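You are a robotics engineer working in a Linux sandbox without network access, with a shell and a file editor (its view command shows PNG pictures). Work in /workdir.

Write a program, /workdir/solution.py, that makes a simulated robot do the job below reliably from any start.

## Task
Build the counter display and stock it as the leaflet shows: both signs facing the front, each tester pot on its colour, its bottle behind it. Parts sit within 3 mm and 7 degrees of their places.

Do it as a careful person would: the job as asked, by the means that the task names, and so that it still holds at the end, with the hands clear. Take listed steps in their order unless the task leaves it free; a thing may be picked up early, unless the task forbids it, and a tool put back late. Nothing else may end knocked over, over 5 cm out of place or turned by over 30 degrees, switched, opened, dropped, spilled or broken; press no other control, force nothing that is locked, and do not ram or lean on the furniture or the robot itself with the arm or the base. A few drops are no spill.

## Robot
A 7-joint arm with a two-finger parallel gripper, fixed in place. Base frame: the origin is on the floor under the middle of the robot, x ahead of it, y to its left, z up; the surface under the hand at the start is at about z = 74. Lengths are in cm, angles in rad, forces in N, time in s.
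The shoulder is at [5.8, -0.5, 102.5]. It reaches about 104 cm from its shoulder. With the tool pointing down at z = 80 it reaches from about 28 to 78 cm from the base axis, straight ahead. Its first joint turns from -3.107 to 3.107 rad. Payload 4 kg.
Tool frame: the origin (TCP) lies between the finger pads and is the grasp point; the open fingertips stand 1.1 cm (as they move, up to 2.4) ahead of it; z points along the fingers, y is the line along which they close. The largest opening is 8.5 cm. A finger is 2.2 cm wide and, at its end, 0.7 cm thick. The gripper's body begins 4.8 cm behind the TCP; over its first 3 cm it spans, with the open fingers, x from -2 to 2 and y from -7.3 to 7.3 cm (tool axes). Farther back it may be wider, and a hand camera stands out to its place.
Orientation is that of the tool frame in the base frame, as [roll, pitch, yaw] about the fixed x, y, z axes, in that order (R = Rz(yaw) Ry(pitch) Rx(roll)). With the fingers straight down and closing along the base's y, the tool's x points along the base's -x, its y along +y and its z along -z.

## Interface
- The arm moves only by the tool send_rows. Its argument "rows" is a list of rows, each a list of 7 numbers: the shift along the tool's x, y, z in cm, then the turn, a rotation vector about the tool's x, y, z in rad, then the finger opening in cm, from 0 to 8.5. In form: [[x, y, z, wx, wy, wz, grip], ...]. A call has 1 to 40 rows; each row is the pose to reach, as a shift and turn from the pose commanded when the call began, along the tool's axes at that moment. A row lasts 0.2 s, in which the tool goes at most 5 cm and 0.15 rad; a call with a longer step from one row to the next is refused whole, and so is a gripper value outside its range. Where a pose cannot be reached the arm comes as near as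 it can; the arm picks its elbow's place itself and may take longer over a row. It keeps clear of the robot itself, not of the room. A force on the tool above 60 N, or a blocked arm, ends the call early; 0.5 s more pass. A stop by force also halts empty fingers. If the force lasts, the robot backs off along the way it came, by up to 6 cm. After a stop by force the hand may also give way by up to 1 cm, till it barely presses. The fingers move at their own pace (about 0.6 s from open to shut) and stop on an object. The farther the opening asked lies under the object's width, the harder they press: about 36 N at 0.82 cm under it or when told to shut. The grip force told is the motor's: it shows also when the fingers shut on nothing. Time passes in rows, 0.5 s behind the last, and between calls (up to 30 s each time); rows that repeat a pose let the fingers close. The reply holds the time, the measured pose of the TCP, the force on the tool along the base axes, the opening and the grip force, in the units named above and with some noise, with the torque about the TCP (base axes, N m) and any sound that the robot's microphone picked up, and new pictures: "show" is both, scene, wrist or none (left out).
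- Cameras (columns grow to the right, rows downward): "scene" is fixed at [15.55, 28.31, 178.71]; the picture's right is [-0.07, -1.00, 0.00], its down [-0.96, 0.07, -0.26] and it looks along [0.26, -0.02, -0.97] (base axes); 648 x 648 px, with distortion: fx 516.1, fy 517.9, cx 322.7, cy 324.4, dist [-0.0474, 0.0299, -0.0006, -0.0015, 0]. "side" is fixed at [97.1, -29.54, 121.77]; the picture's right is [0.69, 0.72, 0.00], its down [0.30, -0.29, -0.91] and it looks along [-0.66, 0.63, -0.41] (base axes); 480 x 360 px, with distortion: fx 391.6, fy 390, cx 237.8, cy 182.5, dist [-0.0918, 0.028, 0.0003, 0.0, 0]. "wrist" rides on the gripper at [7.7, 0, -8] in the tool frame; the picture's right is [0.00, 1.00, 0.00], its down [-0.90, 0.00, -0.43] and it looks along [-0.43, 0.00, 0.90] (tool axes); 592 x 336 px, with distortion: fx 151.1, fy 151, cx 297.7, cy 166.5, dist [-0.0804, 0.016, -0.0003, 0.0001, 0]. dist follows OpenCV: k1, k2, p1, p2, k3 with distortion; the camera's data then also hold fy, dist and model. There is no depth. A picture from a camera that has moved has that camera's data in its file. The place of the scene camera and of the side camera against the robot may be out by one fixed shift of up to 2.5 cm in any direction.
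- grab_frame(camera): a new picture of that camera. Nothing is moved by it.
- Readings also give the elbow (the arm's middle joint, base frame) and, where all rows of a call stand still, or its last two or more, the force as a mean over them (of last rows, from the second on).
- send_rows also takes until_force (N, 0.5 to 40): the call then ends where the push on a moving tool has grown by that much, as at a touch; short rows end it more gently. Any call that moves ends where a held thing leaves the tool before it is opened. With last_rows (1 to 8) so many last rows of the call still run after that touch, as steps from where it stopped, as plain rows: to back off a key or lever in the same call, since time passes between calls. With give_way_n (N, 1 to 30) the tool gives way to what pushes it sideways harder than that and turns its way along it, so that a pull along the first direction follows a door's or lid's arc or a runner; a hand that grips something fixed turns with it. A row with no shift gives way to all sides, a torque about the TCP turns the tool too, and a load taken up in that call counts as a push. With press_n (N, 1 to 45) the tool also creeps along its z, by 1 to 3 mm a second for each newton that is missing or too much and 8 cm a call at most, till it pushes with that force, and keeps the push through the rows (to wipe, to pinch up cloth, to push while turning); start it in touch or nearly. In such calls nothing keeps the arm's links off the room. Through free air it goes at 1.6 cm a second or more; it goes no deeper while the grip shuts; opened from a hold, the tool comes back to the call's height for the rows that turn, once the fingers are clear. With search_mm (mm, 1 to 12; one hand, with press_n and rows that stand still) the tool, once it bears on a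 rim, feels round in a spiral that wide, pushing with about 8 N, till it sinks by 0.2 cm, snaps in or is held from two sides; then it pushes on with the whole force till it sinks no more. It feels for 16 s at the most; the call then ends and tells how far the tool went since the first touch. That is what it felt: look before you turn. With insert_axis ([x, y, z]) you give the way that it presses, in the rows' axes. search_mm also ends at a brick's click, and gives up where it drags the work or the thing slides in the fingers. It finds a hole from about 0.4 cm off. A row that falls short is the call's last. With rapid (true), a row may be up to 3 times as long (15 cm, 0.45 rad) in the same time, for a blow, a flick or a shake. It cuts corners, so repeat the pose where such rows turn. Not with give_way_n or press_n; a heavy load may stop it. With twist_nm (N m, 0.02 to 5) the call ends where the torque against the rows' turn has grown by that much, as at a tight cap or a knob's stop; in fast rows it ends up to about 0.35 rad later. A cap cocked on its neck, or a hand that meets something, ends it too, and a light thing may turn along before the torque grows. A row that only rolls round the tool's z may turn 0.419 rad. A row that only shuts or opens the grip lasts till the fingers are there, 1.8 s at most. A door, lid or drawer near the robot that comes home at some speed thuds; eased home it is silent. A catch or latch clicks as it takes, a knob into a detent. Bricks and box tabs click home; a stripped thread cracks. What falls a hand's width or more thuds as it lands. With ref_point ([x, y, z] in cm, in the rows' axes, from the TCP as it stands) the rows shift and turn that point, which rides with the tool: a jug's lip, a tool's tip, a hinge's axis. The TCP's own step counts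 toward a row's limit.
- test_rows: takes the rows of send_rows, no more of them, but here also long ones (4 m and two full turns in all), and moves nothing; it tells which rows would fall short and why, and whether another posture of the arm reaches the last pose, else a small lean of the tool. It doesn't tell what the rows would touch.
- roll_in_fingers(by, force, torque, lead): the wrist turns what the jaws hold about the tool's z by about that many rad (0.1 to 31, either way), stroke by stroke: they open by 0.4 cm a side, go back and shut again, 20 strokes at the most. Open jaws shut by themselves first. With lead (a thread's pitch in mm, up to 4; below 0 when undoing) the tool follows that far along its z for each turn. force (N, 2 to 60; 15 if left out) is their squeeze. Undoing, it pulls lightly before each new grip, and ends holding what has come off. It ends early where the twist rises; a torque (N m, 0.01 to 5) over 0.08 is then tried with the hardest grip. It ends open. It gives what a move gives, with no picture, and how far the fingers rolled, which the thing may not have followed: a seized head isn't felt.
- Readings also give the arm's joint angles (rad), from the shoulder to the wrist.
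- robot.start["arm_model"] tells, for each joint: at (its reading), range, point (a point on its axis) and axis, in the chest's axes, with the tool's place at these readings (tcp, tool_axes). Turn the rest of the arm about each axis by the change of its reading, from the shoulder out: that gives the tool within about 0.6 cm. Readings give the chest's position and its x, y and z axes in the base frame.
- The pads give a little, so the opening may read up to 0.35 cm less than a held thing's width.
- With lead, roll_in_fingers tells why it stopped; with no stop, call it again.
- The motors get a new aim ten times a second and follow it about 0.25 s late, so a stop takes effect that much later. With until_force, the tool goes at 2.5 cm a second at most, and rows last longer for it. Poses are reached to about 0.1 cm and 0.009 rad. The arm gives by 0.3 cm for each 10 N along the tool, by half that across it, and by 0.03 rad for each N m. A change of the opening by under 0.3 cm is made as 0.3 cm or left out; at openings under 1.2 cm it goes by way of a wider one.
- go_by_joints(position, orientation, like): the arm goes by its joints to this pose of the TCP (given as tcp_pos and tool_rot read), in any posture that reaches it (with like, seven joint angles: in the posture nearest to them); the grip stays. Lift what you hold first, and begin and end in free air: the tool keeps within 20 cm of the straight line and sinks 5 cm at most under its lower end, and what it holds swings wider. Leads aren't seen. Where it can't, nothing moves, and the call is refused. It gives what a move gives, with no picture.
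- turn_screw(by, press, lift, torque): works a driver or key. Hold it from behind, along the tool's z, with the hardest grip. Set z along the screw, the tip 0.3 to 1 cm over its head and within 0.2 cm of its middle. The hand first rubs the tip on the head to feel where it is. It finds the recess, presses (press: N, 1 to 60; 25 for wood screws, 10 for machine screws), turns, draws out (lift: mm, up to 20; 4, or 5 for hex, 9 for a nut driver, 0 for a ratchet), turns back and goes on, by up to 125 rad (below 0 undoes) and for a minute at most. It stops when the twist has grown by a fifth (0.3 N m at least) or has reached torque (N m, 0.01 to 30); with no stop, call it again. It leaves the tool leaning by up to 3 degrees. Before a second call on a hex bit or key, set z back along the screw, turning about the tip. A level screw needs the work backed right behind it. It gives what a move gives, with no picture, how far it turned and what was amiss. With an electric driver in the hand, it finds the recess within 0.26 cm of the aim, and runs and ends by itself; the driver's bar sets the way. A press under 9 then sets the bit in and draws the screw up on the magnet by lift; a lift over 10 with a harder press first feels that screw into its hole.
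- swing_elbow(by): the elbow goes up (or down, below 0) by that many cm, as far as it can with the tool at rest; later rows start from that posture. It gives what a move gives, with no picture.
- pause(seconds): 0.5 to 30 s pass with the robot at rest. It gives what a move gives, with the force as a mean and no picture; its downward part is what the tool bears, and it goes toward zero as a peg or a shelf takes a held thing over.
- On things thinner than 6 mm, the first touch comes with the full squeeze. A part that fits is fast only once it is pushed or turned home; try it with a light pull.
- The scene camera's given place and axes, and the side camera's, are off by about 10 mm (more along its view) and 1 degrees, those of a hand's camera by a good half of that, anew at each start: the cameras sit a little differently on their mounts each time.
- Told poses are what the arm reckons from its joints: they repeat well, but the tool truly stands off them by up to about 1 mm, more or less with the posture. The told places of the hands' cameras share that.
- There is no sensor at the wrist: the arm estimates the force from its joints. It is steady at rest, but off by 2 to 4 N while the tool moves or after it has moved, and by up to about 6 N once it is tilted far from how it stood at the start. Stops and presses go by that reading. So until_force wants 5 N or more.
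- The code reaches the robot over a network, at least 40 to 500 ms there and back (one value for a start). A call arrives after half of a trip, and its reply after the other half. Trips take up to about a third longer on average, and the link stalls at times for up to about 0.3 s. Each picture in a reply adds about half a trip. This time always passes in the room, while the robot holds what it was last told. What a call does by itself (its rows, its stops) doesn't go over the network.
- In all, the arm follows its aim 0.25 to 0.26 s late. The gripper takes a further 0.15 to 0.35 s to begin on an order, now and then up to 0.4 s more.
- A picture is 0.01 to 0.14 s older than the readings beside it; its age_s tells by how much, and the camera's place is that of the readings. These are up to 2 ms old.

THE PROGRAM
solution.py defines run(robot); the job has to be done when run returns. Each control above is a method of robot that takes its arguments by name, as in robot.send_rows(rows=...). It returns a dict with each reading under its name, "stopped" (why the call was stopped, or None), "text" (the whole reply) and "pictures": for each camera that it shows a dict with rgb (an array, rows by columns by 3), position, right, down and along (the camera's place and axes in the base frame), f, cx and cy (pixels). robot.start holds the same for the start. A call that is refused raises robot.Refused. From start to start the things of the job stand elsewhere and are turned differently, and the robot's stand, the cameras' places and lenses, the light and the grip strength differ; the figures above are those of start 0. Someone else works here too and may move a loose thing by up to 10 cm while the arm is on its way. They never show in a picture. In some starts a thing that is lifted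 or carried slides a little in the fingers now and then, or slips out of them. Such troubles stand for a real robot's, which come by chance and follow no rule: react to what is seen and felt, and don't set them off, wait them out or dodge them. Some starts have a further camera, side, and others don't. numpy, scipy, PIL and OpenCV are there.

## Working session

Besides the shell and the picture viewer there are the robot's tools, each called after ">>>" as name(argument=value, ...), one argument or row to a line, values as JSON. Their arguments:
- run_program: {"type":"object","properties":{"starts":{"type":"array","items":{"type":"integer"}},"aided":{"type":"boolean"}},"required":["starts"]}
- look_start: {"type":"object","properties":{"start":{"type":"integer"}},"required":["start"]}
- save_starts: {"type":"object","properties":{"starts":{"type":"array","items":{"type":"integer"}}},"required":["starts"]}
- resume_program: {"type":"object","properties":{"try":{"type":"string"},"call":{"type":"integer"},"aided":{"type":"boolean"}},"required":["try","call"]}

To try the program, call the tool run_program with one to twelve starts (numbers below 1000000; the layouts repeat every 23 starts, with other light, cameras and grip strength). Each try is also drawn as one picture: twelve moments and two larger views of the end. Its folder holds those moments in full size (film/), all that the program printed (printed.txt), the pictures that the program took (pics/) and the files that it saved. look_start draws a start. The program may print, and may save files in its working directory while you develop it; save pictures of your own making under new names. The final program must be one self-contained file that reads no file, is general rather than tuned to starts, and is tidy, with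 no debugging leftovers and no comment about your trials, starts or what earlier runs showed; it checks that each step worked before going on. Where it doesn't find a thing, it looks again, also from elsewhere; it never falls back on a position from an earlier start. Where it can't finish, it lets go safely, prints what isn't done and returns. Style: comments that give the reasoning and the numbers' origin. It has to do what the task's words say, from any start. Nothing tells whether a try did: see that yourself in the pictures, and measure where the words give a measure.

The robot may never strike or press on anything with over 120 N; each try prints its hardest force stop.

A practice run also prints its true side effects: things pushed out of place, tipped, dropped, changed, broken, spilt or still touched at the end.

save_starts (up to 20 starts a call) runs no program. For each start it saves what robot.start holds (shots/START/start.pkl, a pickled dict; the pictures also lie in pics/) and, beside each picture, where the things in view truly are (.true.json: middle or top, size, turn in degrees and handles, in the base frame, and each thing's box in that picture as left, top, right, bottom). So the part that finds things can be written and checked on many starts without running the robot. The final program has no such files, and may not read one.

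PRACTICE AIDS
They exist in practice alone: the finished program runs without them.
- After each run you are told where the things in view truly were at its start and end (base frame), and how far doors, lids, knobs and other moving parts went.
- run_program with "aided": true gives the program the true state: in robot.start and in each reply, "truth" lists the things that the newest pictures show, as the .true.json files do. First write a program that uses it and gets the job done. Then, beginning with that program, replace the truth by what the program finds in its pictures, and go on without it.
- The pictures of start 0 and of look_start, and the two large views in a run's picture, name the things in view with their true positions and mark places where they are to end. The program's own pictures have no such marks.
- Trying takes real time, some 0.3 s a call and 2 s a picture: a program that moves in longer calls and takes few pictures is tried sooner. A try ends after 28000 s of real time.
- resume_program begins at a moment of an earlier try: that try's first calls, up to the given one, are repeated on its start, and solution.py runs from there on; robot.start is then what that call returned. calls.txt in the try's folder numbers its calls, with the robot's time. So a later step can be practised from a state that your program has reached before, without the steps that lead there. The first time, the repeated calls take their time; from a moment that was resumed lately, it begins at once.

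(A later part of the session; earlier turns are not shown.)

View /tmp/a.png

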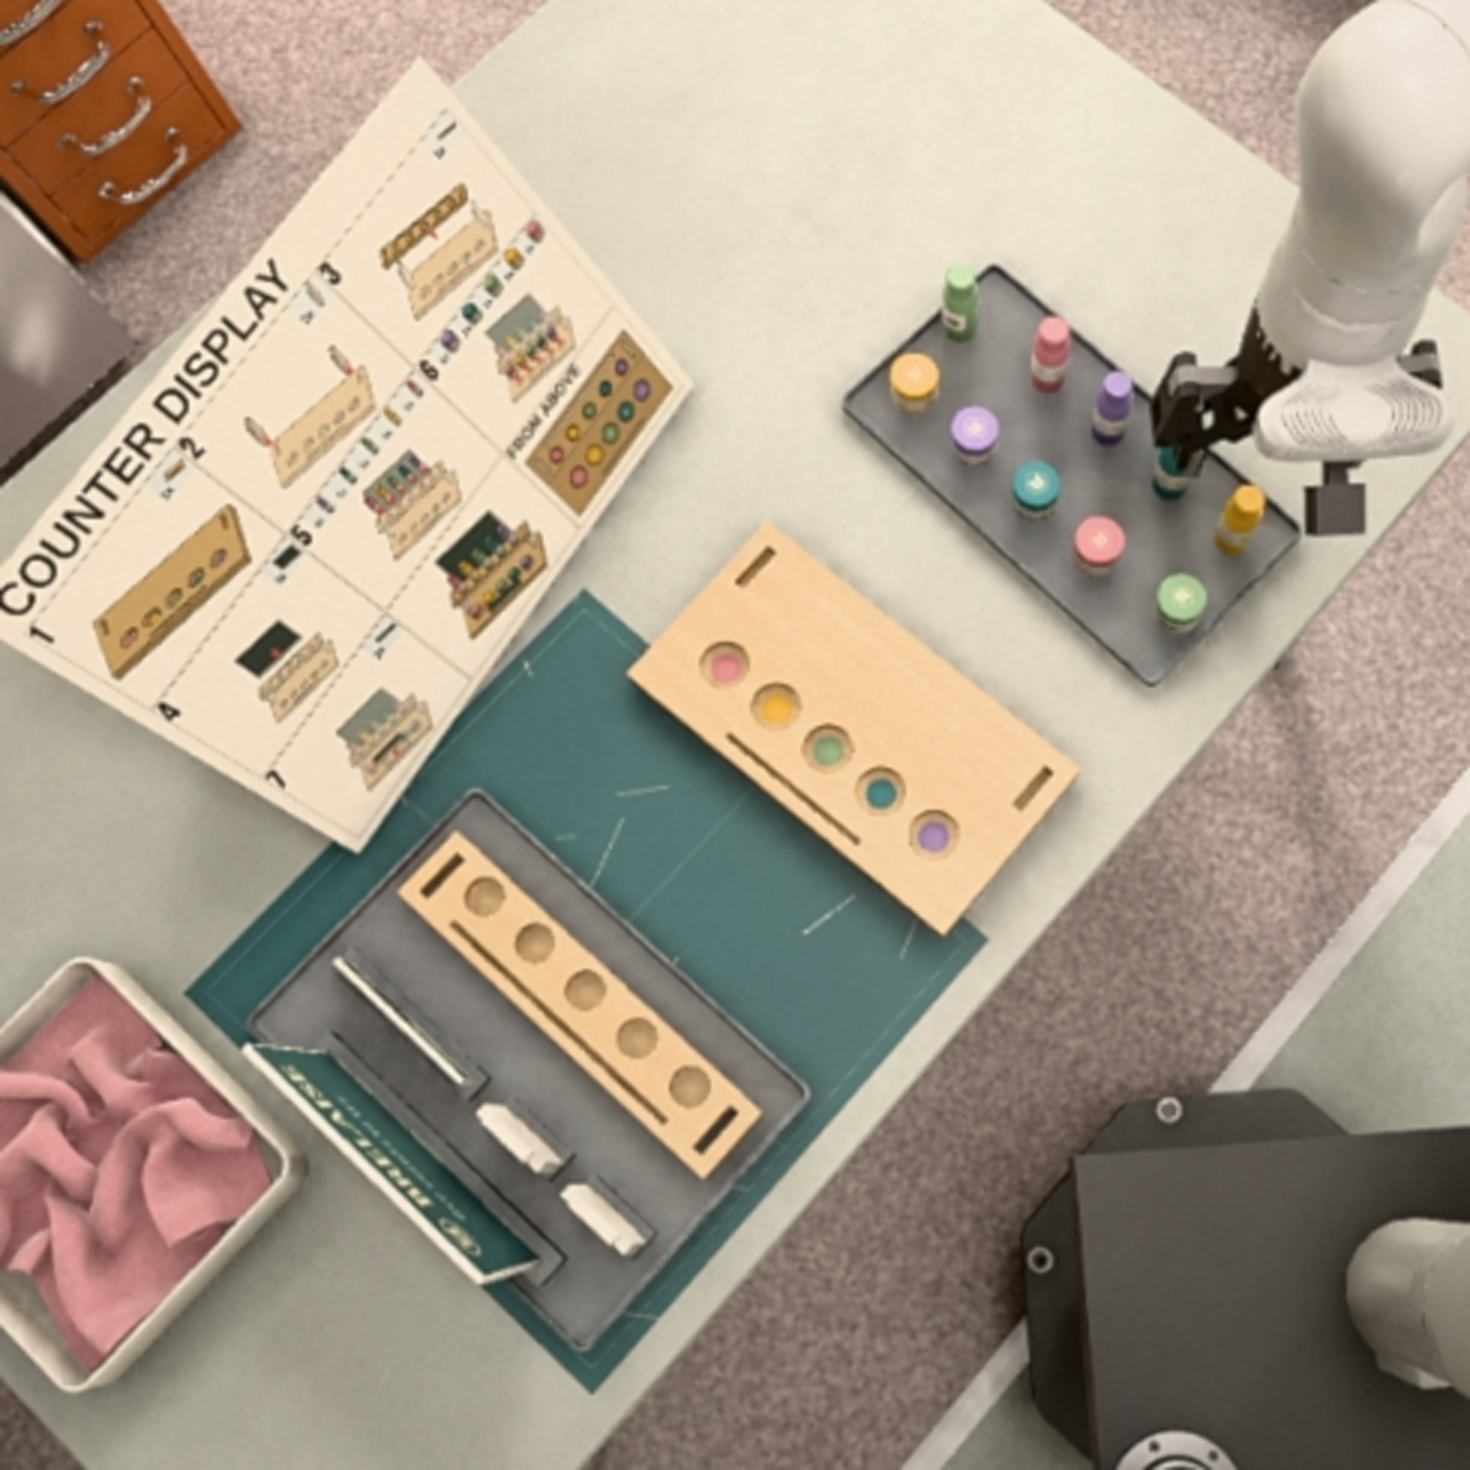

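View /tmp/b.png

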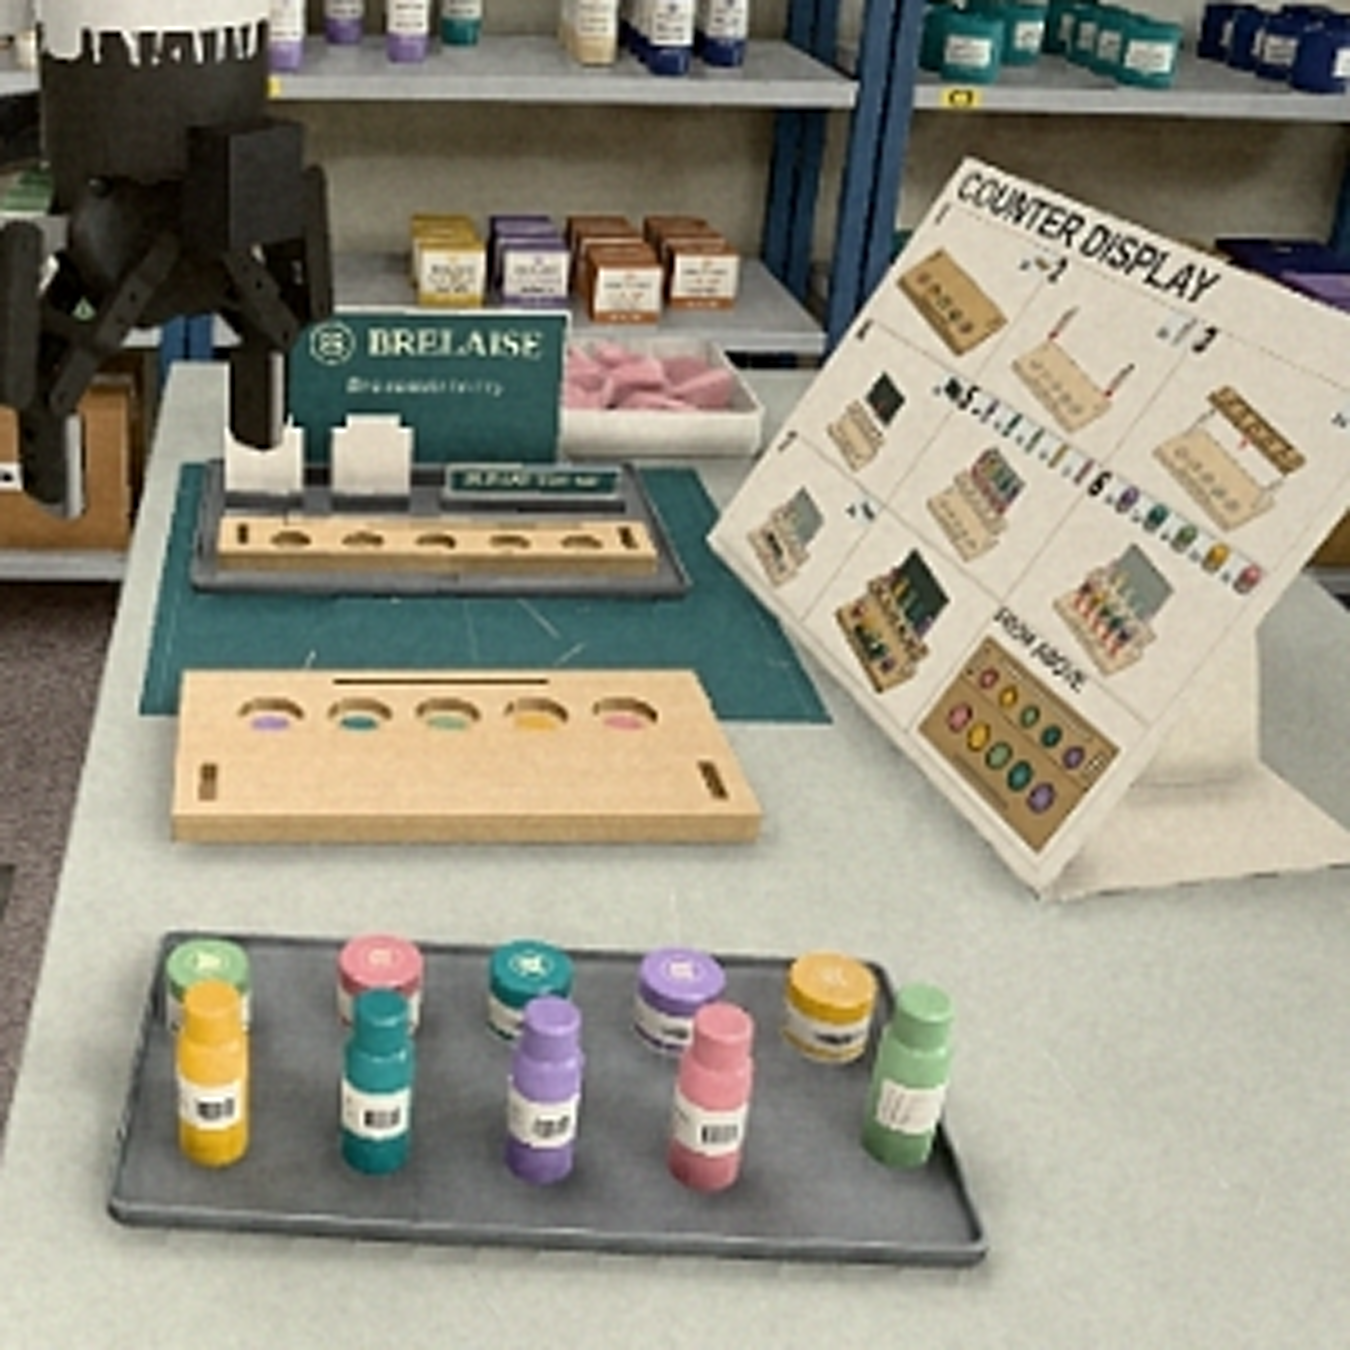

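```bash
cd /workdir; python3 -c "
import cv2, numpy as np
for k in range(4):
    ims=[]
    for i in range(6*k,6*k+6):
        im=cv2.imread(f'shots/{i}/pics/000_scene.png'); cv2.putText(im,str(i),(5,25),0,0.9,(0,0,255),2); ims.append(im)
    cv2.imwrite(f'/tmp/m{k}.png',np.vstack([np.hstack(ims[:3]),np.hstack(ims[3:])]))
"
python3 -c "
import json,pickle,os
for i in range(40):
    s=pickle.load(open(f'shots/{i}/start.pkl','rb'))
    t=json.load(open(f'shots/{i}/pics/000_scene.true.json'))['things']
    print('==',i,s['tcp_pos'],s['tool_rot'],list(s['pictures']),s['pictures']['scene']['position'],s['chest position'], len(t))
    if i<24:
      for x in t:
        if 'tester' not in x['name']: print('   ',x['name'],x['centre'],x['size'],x['yaw'],x['tilt'],x['foot_top_z'])
"
```

```text
== 0 [53.55, 9.25, 100.73] [3.142, 0.0, -3.142] ['scene', 'wrist', 'side'] [ 15.55  28.31 178.71] [-0.01, 0.03, 102.47] 16
    display base [46.8, 34.7, 74.9] [29.0, 15.0, 1.8] -133.0 0 [74.0, 75.8]
    display side [19.8, 57.3, 77.8] [0.8, 5.4, 6.5] -45.0 0 [74.6, 81.1]
    display side [14.5, 52.0, 77.8] [0.8, 5.4, 6.5] -45.0 0 [74.6, 81.1]
    display step [28.6, 54.1, 75.1] [28.6, 5.6, 1.4] 45.0 0 [74.4, 75.8]
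    header board [18.9, 63.8, 80.9] [20.0, 0.5, 12.6] 45.0 3 [74.6, 87.2]
    front sign [27.9, 65.4, 76.0] [12.0, 0.4, 2.9] 45.0 0 [74.6, 77.5]
== 1 [30.68, 38.59, 104.18] [3.14, 0.0, -3.142] ['scene', 'wrist', 'side'] [ 28.57  29.13 177.65] [0.01, 0.0, 102.47] 16
    display base [48.4, 37.6, 74.9] [29.0, 15.0, 1.8] -146.0 0 [74.0, 75.8]
    display side [19.8, 64.3, 77.8] [0.8, 5.4, 6.5] -45.0 0 [74.6, 81.1]
    display side [14.5, 59.0, 77.8] [0.8, 5.4, 6.5] -45.0 0 [74.6, 81.1]
    display step [28.7, 61.2, 75.1] [28.6, 5.6, 1.4] 45.0 0 [74.4, 75.8]
    header board [18.9, 70.9, 80.9] [20.0, 0.5, 12.6] 45.0 3 [74.6, 87.2]
    front sign [27.9, 72.5, 76.0] [12.0, 0.4, 2.9] 45.0 0 [74.6, 77.5]
== 2 [30.6, 37.13, 100.64] [3.141, 0.0, 3.141] ['scene', 'wrist', 'side'] [  5.75  33.8  205.91] [0.01, -0.01, 102.49] 16
    display base [49.7, 29.8, 74.9] [29.0, 15.0, 1.8] -45.0 0 [74.0, 75.8]
    display side [26.9, 50.2, 77.8] [0.8, 5.4, 6.5] -45.0 0 [74.6, 81.1]
    display side [21.6, 44.9, 77.8] [0.8, 5.4, 6.5] -45.0 0 [74.6, 81.1]
    display step [35.7, 47.0, 75.1] [28.6, 5.6, 1.4] 45.0 0 [74.4, 75.8]
    header board [26.0, 56.8, 80.9] [20.0, 0.5, 12.6] 45.0 3 [74.6, 87.2]
    front sign [35.0, 58.3, 76.0] [12.0, 0.4, 2.9] 45.0 0 [74.6, 77.5]
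== 3 [35.0, 31.18, 107.76] [3.142, 0.0, 3.141] ['scene', 'wrist', 'side'] [ 65.18  -3.35 177.59] [0.01, 0.01, 102.48] 16
    display base [60.1, 35.7, 74.9] [29.0, 15.0, 1.8] -52.0 0 [74.0, 75.8]
    display side [30.4, 53.7, 77.8] [0.8, 5.4, 6.5] -45.0 0 [74.6, 81.1]
    display side [25.1, 48.4, 77.8] [0.8, 5.4, 6.5] -45.0 0 [74.6, 81.1]
    display step [39.2, 50.6, 75.1] [28.6, 5.6, 1.4] 45.0 0 [74.4, 75.8]
    header board [29.5, 60.3, 80.9] [20.0, 0.5, 12.6] 45.0 3 [74.6, 87.2]
    front sign [38.5, 61.9, 76.0] [12.0, 0.4, 2.9] 45.0 0 [74.6, 77.5]
== 4 [18.9, 43.57, 106.78] [3.14, -0.002, -3.142] ['scene', 'wrist', 'side'] [ 32.95  -1.88 173.62] [-0.01, -0.02, 102.47] 16
    display base [39.0, 36.9, 74.9] [29.0, 15.0, 1.8] 131.0 0 [74.0, 75.8]
    display side [11.1, 55.9, 77.8] [0.8, 5.4, 6.5] -46.0 0 [74.6, 81.1]
    display side [5.7, 50.7, 77.8] [0.8, 5.4, 6.5] -46.0 0 [74.6, 81.1]
    display step [19.9, 52.6, 75.1] [28.6, 5.6, 1.4] 44.0 0 [74.4, 75.8]
    header board [10.3, 62.5, 80.9] [20.0, 0.5, 12.6] 44.0 3 [74.6, 87.2]
    front sign [19.4, 63.9, 76.0] [12.0, 0.4, 2.9] 44.0 0 [74.6, 77.5]
== 5 [44.75, 12.81, 106.09] [3.14, 0.0, 3.14] ['scene', 'wrist', 'side'] [ 31.59   3.2  213.37] [0.0, -0.0, 102.49] 16
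    display base [50.1, 37.4, 74.9] [29.0, 15.0, 1.8] 136.0 0 [74.0, 75.8]
    display side [23.3, 53.7, 77.8] [0.8, 5.4, 6.5] -45.0 0 [74.6, 81.1]
    display side [18.0, 48.4, 77.8] [0.8, 5.4, 6.5] -45.0 0 [74.6, 81.1]
    display step [32.2, 50.6, 75.1] [28.6, 5.6, 1.4] 45.0 0 [74.4, 75.8]
    header board [22.4, 60.3, 80.9] [20.0, 0.5, 12.6] 45.0 3 [74.6, 87.2]
    front sign [31.5, 61.9, 76.0] [12.0, 0.4, 2.9] 45.0 0 [74.6, 77.5]
== 6 [44.66, -10.77, 105.06] [3.142, 0.0, -3.141] ['scene', 'wrist', 'side'] [ 14.42  24.83 173.43] [0.0, 0.01, 102.49] 16
    display base [51.6, 37.2, 74.9] [29.0, 15.0, 1.8] -146.0 0 [74.0, 75.8]
    display side [26.9, 57.3, 77.8] [0.8, 5.4, 6.5] -45.0 0 [74.6, 81.1]
    display side [21.6, 52.0, 77.8] [0.8, 5.4, 6.5] -45.0 0 [74.6, 81.1]
    display step [35.7, 54.1, 75.1] [28.6, 5.6, 1.4] 45.0 0 [74.4, 75.8]
    header board [26.0, 63.8, 80.9] [20.0, 0.5, 12.6] 45.0 3 [74.6, 87.2]
    front sign [35.0, 65.4, 76.0] [12.0, 0.4, 2.9] 45.0 0 [74.6, 77.5]
== 7 [37.05, 30.52, 105.98] [3.14, 0.0, 3.14] ['scene', 'wrist', 'side'] [ 36.32  -9.64 177.16] [0.0, -0.0, 102.48] 16
    display base [46.4, 27.9, 74.9] [29.0, 15.0, 1.8] 136.0 0 [74.0, 75.8]
    display side [20.2, 50.2, 77.8] [0.8, 5.4, 6.5] -44.0 0 [74.6, 81.1]
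    display side [14.9, 44.8, 77.8] [0.8, 5.4, 6.5] -44.0 0 [74.6, 81.1]
    display step [29.0, 47.1, 75.1] [28.6, 5.6, 1.4] 46.0 0 [74.4, 75.8]
    header board [19.2, 56.7, 80.9] [20.0, 0.5, 12.6] 46.0 3 [74.6, 87.2]
    front sign [28.2, 58.4, 76.0] [12.0, 0.4, 2.9] 46.0 0 [74.6, 77.5]
== 8 [36.72, 26.92, 101.8] [3.141, 0.0, -3.141] ['scene', 'wrist', 'side'] [ 18.04   6.84 174.52] [0.0, 0.01, 102.49] 16
    display base [44.0, 40.6, 74.9] [29.0, 15.0, 1.8] -62.0 0 [74.0, 75.8]
    display side [15.9, 61.0, 77.8] [0.8, 5.4, 6.5] -49.0 0 [74.6, 81.1]
    display side [10.3, 56.1, 77.8] [0.8, 5.4, 6.5] -49.0 0 [74.6, 81.1]
    display step [24.5, 57.3, 75.1] [28.6, 5.6, 1.4] 41.0 0 [74.4, 75.8]
    header board [15.4, 67.6, 80.9] [20.0, 0.5, 12.6] 41.0 3 [74.6, 87.2]
    front sign [24.5, 68.6, 76.0] [12.0, 0.4, 2.9] 41.0 0 [74.6, 77.5]
== 9 [48.94, -0.54, 102.14] [3.141, -0.002, 3.142] ['scene', 'wrist', 'side'] [ 24.79  24.92 178.89] [0.01, -0.0, 102.48] 16
    display base [43.4, 32.4, 74.9] [29.0, 15.0, 1.8] 58.0 0 [74.0, 75.8]
    display side [12.7, 57.3, 77.8] [0.8, 5.4, 6.5] -45.0 0 [74.6, 81.1]
    display side [7.4, 52.0, 77.8] [0.8, 5.4, 6.5] -45.0 0 [74.6, 81.1]
    display step [21.6, 54.1, 75.1] [28.6, 5.6, 1.4] 45.0 0 [74.4, 75.8]
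    header board [11.8, 63.8, 80.9] [20.0, 0.5, 12.6] 45.0 3 [74.6, 87.2]
    front sign [20.9, 65.4, 76.0] [12.0, 0.4, 2.9] 45.0 0 [74.6, 77.5]
== 10 [44.97, 9.63, 109.15] [-3.14, 0.002, -3.141] ['scene', 'wrist', 'side'] [ 27.3   30.96 176.34] [-0.01, 0.0, 102.51] 16
    display base [46.7, 34.5, 74.9] [29.0, 15.0, 1.8] 26.0 0 [74.0, 75.8]
    display side [23.3, 53.7, 77.8] [0.8, 5.4, 6.5] -45.0 0 [74.6, 81.1]
    display side [18.0, 48.4, 77.8] [0.8, 5.4, 6.5] -45.0 0 [74.6, 81.1]
    display step [32.2, 50.6, 75.1] [28.6, 5.6, 1.4] 45.0 0 [74.4, 75.8]
    header board [22.4, 60.3, 80.9] [20.0, 0.5, 12.6] 45.0 3 [74.6, 87.2]
    front sign [31.5, 61.9, 76.0] [12.0, 0.4, 2.9] 45.0 0 [74.6, 77.5]
== 11 [49.0, 12.31, 105.05] [-3.142, 0.0, 3.141] ['scene', 'wrist', 'side'] [ 13.46  36.59 174.88] [-0.0, 0.0, 102.47] 16
    display base [37.7, 41.2, 74.9] [29.0, 15.0, 1.8] -129.0 0 [74.0, 75.8]
    display side [16.3, 60.8, 77.8] [0.8, 5.4, 6.5] -45.0 0 [74.6, 81.1]
    display side [11.0, 55.5, 77.8] [0.8, 5.4, 6.5] -45.0 0 [74.6, 81.1]
    display step [25.1, 57.6, 75.1] [28.6, 5.6, 1.4] 45.0 0 [74.4, 75.8]
    header board [15.4, 67.4, 80.9] [20.0, 0.5, 12.6] 45.0 3 [74.6, 87.2]
    front sign [24.4, 68.9, 76.0] [12.0, 0.4, 2.9] 45.0 0 [74.6, 77.5]
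== 12 [49.51, -5.87, 103.58] [-3.14, 0.0, -3.141] ['scene', 'wrist', 'side'] [ 26.03  14.19 177.72] [0.01, 0.01, 102.47] 16
    display base [51.7, 32.7, 74.9] [29.0, 15.0, 1.8] -44.0 0 [74.0, 75.8]
    display side [21.8, 52.0, 77.8] [0.8, 5.4, 6.5] -41.0 0 [74.6, 81.1]
    display side [16.8, 46.4, 77.8] [0.8, 5.4, 6.5] -41.0 0 [74.6, 81.1]
    display step [30.8, 49.4, 75.1] [28.6, 5.6, 1.4] 49.0 0 [74.4, 75.8]
    header board [20.5, 58.5, 80.9] [20.0, 0.5, 12.6] 49.0 3 [74.6, 87.2]
    front sign [29.4, 60.6, 76.0] [12.0, 0.4, 2.9] 49.0 0 [74.6, 77.5]
== 13 [15.34, 39.31, 107.86] [3.141, 0.0, -3.141] ['scene', 'wrist', 'side'] [ 15.5   41.56 182.21] [0.01, 0.01, 102.47] 16
    display base [38.9, 43.3, 74.9] [29.0, 15.0, 1.8] -147.0 0 [74.0, 75.8]
    display side [12.7, 64.3, 77.8] [0.8, 5.4, 6.5] -45.0 0 [74.6, 81.1]
    display side [7.4, 59.0, 77.8] [0.8, 5.4, 6.5] -45.0 0 [74.6, 81.1]
    display step [21.6, 61.2, 75.1] [28.6, 5.6, 1.4] 45.0 0 [74.4, 75.8]
    header board [11.8, 70.9, 80.9] [20.0, 0.5, 12.6] 45.0 3 [74.6, 87.2]
    front sign [20.9, 72.5, 76.0] [12.0, 0.4, 2.9] 45.0 0 [74.6, 77.5]
== 14 [28.3, 35.1, 103.42] [3.142, 0.0, -3.142] ['scene', 'wrist', 'side'] [ 33.34  35.77 179.69] [0.0, -0.01, 102.48] 16
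    display base [52.2, 34.7, 74.9] [29.0, 15.0, 1.8] 152.0 0 [74.0, 75.8]
    display side [26.9, 57.3, 77.8] [0.8, 5.4, 6.5] -45.0 0 [74.6, 81.1]
    display side [21.6, 52.0, 77.8] [0.8, 5.4, 6.5] -45.0 0 [74.6, 81.1]
    display step [35.7, 54.1, 75.1] [28.6, 5.6, 1.4] 45.0 0 [74.4, 75.8]
    header board [26.0, 63.8, 80.9] [20.0, 0.5, 12.6] 45.0 3 [74.6, 87.2]
    front sign [35.0, 65.4, 76.0] [12.0, 0.4, 2.9] 45.0 0 [74.6, 77.5]
== 15 [45.89, -10.97, 106.4] [3.141, 0.0, 3.142] ['scene', 'wrist', 'side'] [ 22.97  24.99 177.29] [0.01, 0.01, 102.49] 16
    display base [41.7, 28.1, 74.9] [29.0, 15.0, 1.8] -126.0 0 [74.0, 75.8]
    display side [15.6, 52.6, 77.8] [0.8, 5.4, 6.5] -43.0 0 [74.6, 81.1]
    display side [10.5, 47.1, 77.8] [0.8, 5.4, 6.5] -43.0 0 [74.6, 81.1]
    display step [24.6, 49.8, 75.1] [28.6, 5.6, 1.4] 47.0 0 [74.4, 75.8]
    header board [14.5, 59.1, 80.9] [20.0, 0.5, 12.6] 47.0 3 [74.6, 87.2]
    front sign [23.4, 61.0, 76.0] [12.0, 0.4, 2.9] 47.0 0 [74.6, 77.5]
== 16 [53.99, 6.1, 101.32] [-3.141, 0.0, -3.142] ['scene', 'wrist', 'side'] [ 55.7    7.83 178.15] [-0.01, -0.0, 102.48] 16
    display base [52.8, 33.9, 74.9] [29.0, 15.0, 1.8] 14.0 0 [74.0, 75.8]
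    display side [26.9, 56.5, 77.8] [0.8, 5.4, 6.5] -40.0 0 [74.6, 81.1]
    display side [22.0, 50.8, 77.8] [0.8, 5.4, 6.5] -40.0 0 [74.6, 81.1]
    display step [35.9, 54.1, 75.1] [28.6, 5.6, 1.4] 50.0 0 [74.4, 75.8]
    header board [25.4, 63.0, 80.9] [20.0, 0.5, 12.6] 50.0 3 [74.6, 87.2]
    front sign [34.3, 65.3, 76.0] [12.0, 0.4, 2.9] 50.0 0 [74.6, 77.5]
== 17 [32.99, 29.22, 101.29] [-3.141, -0.002, 3.14] ['scene', 'wrist', 'side'] [ 29.29  26.36 177.03] [-0.01, 0.02, 102.48] 16
    display base [45.6, 35.4, 74.9] [29.0, 15.0, 1.8] -162.0 0 [74.0, 75.8]
    display side [19.8, 57.3, 77.8] [0.8, 5.4, 6.5] -45.0 0 [74.6, 81.1]
    display side [14.5, 52.0, 77.8] [0.8, 5.4, 6.5] -45.0 0 [74.6, 81.1]
    display step [28.6, 54.1, 75.1] [28.6, 5.6, 1.4] 45.0 0 [74.4, 75.8]
    header board [18.9, 63.8, 80.9] [20.0, 0.5, 12.6] 45.0 3 [74.6, 87.2]
    front sign [27.9, 65.4, 76.0] [12.0, 0.4, 2.9] 45.0 0 [74.6, 77.5]
== 18 [54.55, -0.1, 100.63] [-3.142, 0.0, -3.142] ['scene', 'wrist', 'side'] [ 40.17  12.23 180.56] [-0.02, -0.0, 102.5] 16
    display base [51.9, 28.5, 74.9] [29.0, 15.0, 1.8] 37.0 0 [74.0, 75.8]
    display side [26.5, 50.0, 77.8] [0.8, 5.4, 6.5] -45.0 0 [74.6, 81.1]
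    display side [21.1, 44.8, 77.8] [0.8, 5.4, 6.5] -45.0 0 [74.6, 81.1]
    display step [35.3, 46.8, 75.1] [28.6, 5.6, 1.4] 45.0 0 [74.4, 75.8]
    header board [25.6, 56.6, 80.9] [20.0, 0.5, 12.6] 45.0 3 [74.6, 87.2]
    front sign [34.7, 58.1, 76.0] [12.0, 0.4, 2.9] 45.0 0 [74.6, 77.5]
== 19 [27.79, 36.62, 103.93] [3.141, 0.0, -3.14] ['scene', 'wrist', 'side'] [ 57.99  -4.8  174.34] [-0.01, 0.02, 102.48] 16
    display base [51.1, 32.7, 74.9] [29.0, 15.0, 1.8] 41.0 0 [74.0, 75.8]
    display side [26.9, 50.2, 77.8] [0.8, 5.4, 6.5] -45.0 0 [74.6, 81.1]
    display side [21.6, 44.9, 77.8] [0.8, 5.4, 6.5] -45.0 0 [74.6, 81.1]
    display step [35.7, 47.0, 75.1] [28.6, 5.6, 1.4] 45.0 0 [74.4, 75.8]
    header board [26.0, 56.8, 80.9] [20.0, 0.5, 12.6] 45.0 3 [74.6, 87.2]
    front sign [35.0, 58.3, 76.0] [12.0, 0.4, 2.9] 45.0 0 [74.6, 77.5]
== 20 [51.26, 17.91, 99.4] [3.142, 0.0, 3.142] ['scene', 'wrist', 'side'] [ 25.46  46.82 175.74] [0.01, 0.02, 102.48] 16
    display base [43.2, 40.1, 74.9] [29.0, 15.0, 1.8] 30.0 0 [74.0, 75.8]
    display side [23.3, 60.8, 77.8] [0.8, 5.4, 6.5] -45.0 0 [74.6, 81.1]
    display side [18.0, 55.5, 77.8] [0.8, 5.4, 6.5] -45.0 0 [74.6, 81.1]
    display step [32.2, 57.6, 75.1] [28.6, 5.6, 1.4] 45.0 0 [74.4, 75.8]
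    header board [22.4, 67.4, 80.9] [20.0, 0.5, 12.6] 45.0 3 [74.6, 87.2]
    front sign [31.5, 68.9, 76.0] [12.0, 0.4, 2.9] 45.0 0 [74.6, 77.5]
== 21 [47.19, 2.53, 109.0] [3.14, 0.0, 3.138] ['scene', 'wrist', 'side'] [ 34.78 -15.44 210.14] [0.01, 0.01, 102.5] 16
    display base [49.4, 26.8, 74.9] [29.0, 15.0, 1.8] -56.0 0 [74.0, 75.8]
    display side [23.3, 46.7, 77.8] [0.8, 5.4, 6.5] -45.0 0 [74.6, 81.1]
    display side [18.0, 41.4, 77.8] [0.8, 5.4, 6.5] -45.0 0 [74.6, 81.1]
    display step [32.2, 43.5, 75.1] [28.6, 5.6, 1.4] 45.0 0 [74.4, 75.8]
    header board [22.4, 53.2, 80.9] [20.0, 0.5, 12.6] 45.0 3 [74.6, 87.2]
    front sign [31.5, 54.8, 76.0] [12.0, 0.4, 2.9] 45.0 0 [74.6, 77.5]
== 22 [43.94, 13.44, 101.87] [-3.14, 0.0, -3.14] ['scene', 'wrist', 'side'] [ 41.32  17.8  178.79] [0.02, -0.0, 102.49] 16
    display base [52.5, 27.3, 74.9] [29.0, 15.0, 1.8] 51.0 0 [74.0, 75.8]
    display side [23.3, 53.7, 77.8] [0.8, 5.4, 6.5] -45.0 0 [74.6, 81.1]
    display side [18.0, 48.4, 77.8] [0.8, 5.4, 6.5] -45.0 0 [74.6, 81.1]
    display step [32.2, 50.6, 75.1] [28.6, 5.6, 1.4] 45.0 0 [74.4, 75.8]
    header board [22.4, 60.3, 80.9] [20.0, 0.5, 12.6] 45.0 3 [74.6, 87.2]
    front sign [31.5, 61.9, 76.0] [12.0, 0.4, 2.9] 45.0 0 [74.6, 77.5]
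== 23 [43.97, -13.39, 105.76] [-3.141, -0.001, -3.142] ['scene', 'wrist', 'side'] [ 38.78   0.47 176.19] [0.01, 0.0, 102.48] 16
    display base [46.8, 34.7, 74.9] [29.0, 15.0, 1.8] -133.0 0 [74.0, 75.8]
    display side [19.8, 57.3, 77.8] [0.8, 5.4, 6.5] -45.0 0 [74.6, 81.1]
    display side [14.5, 52.0, 77.8] [0.8, 5.4, 6.5] -45.0 0 [74.6, 81.1]
    display step [28.6, 54.1, 75.1] [28.6, 5.6, 1.4] 45.0 0 [74.4, 75.8]
    header board [18.9, 63.8, 80.9] [20.0, 0.5, 12.6] 45.0 3 [74.6, 87.2]
    front sign [27.9, 65.4, 76.0] [12.0, 0.4, 2.9] 45.0 0 [74.6, 77.5]
== 24 [45.03, 9.26, 109.15] [3.142, 0.0, 3.142] ['scene', 'wrist', 'side'] [ 21.52  39.98 177.41] [0.01, -0.0, 102.47] 16
== 25 [40.6, 13.77, 103.38] [-3.141, 0.0, 3.142] ['scene', 'wrist', 'side'] [ 26.44   7.76 173.54] [0.0, -0.0, 102.47] 16
== 26 [38.35, 27.22, 101.46] [3.141, 0.0, 3.141] ['scene', 'wrist', 'side'] [ 19.14   7.38 213.08] [0.0, -0.0, 102.48] 16
== 27 [43.75, 14.28, 104.31] [3.142, 0.0, 3.141] ['scene', 'wrist', 'side'] [ 33.58  -6.86 209.24] [-0.01, 0.0, 102.5] 16
== 28 [54.01, -0.18, 98.51] [3.141, 0.0, 3.141] ['scene', 'wrist', 'side'] [ 43.98  17.49 181.21] [-0.0, -0.0, 102.5] 16
== 29 [52.79, 13.04, 99.78] [3.139, -0.002, 3.14] ['scene', 'wrist', 'side'] [ 52.57   6.25 175.37] [0.0, 0.01, 102.49] 16
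== 30 [29.97, 34.07, 104.52] [3.14, 0.0, 3.14] ['scene', 'wrist', 'side'] [ 21.92  42.12 217.29] [-0.0, -0.01, 102.48] 16
== 31 [48.72, 12.21, 103.75] [-3.14, 0.0, 3.141] ['scene', 'wrist', 'side'] [  0.54  33.86 174.52] [-0.03, 0.01, 102.49] 16
== 32 [51.68, -6.15, 105.47] [-3.14, -0.002, 3.142] ['scene', 'wrist', 'side'] [  1.06  30.31 170.88] [-0.01, 0.01, 102.48] 16
== 33 [41.64, 16.74, 104.44] [-3.14, 0.002, -3.14] ['scene', 'wrist', 'side'] [ 35.23  16.57 176.25] [-0.01, -0.01, 102.47] 16
== 34 [45.54, 6.37, 103.98] [3.142, 0.0, -3.142] ['scene', 'wrist', 'side'] [  6.82  49.22 172.04] [-0.02, 0.0, 102.48] 16
== 35 [50.18, -20.93, 100.19] [-3.14, 0.002, 3.141] ['scene', 'wrist', 'side'] [ 39.66  17.53 184.07] [0.01, 0.0, 102.48] 16
== 36 [45.02, 9.45, 109.17] [-3.142, 0.0, 3.14] ['scene', 'wrist', 'side'] [ 10.1   30.95 180.14] [-0.02, -0.01, 102.49] 16
== 37 [46.46, 18.7, 105.48] [-3.142, 0.0, -3.142] ['scene', 'wrist', 'side'] [ 49.23   7.07 175.99] [-0.01, 0.01, 102.48] 16
== 38 [38.55, 35.53, 101.14] [-3.142, 0.0, 3.14] ['scene', 'wrist', 'side'] [ 21.93  18.03 176.83] [-0.0, 0.01, 102.47] 16
== 39 [45.92, 17.32, 100.99] [3.141, 0.0, -3.142] ['scene', 'wrist', 'side'] [ 53.92   9.54 178.8 ] [-0.0, 0.0, 102.47] 16
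```

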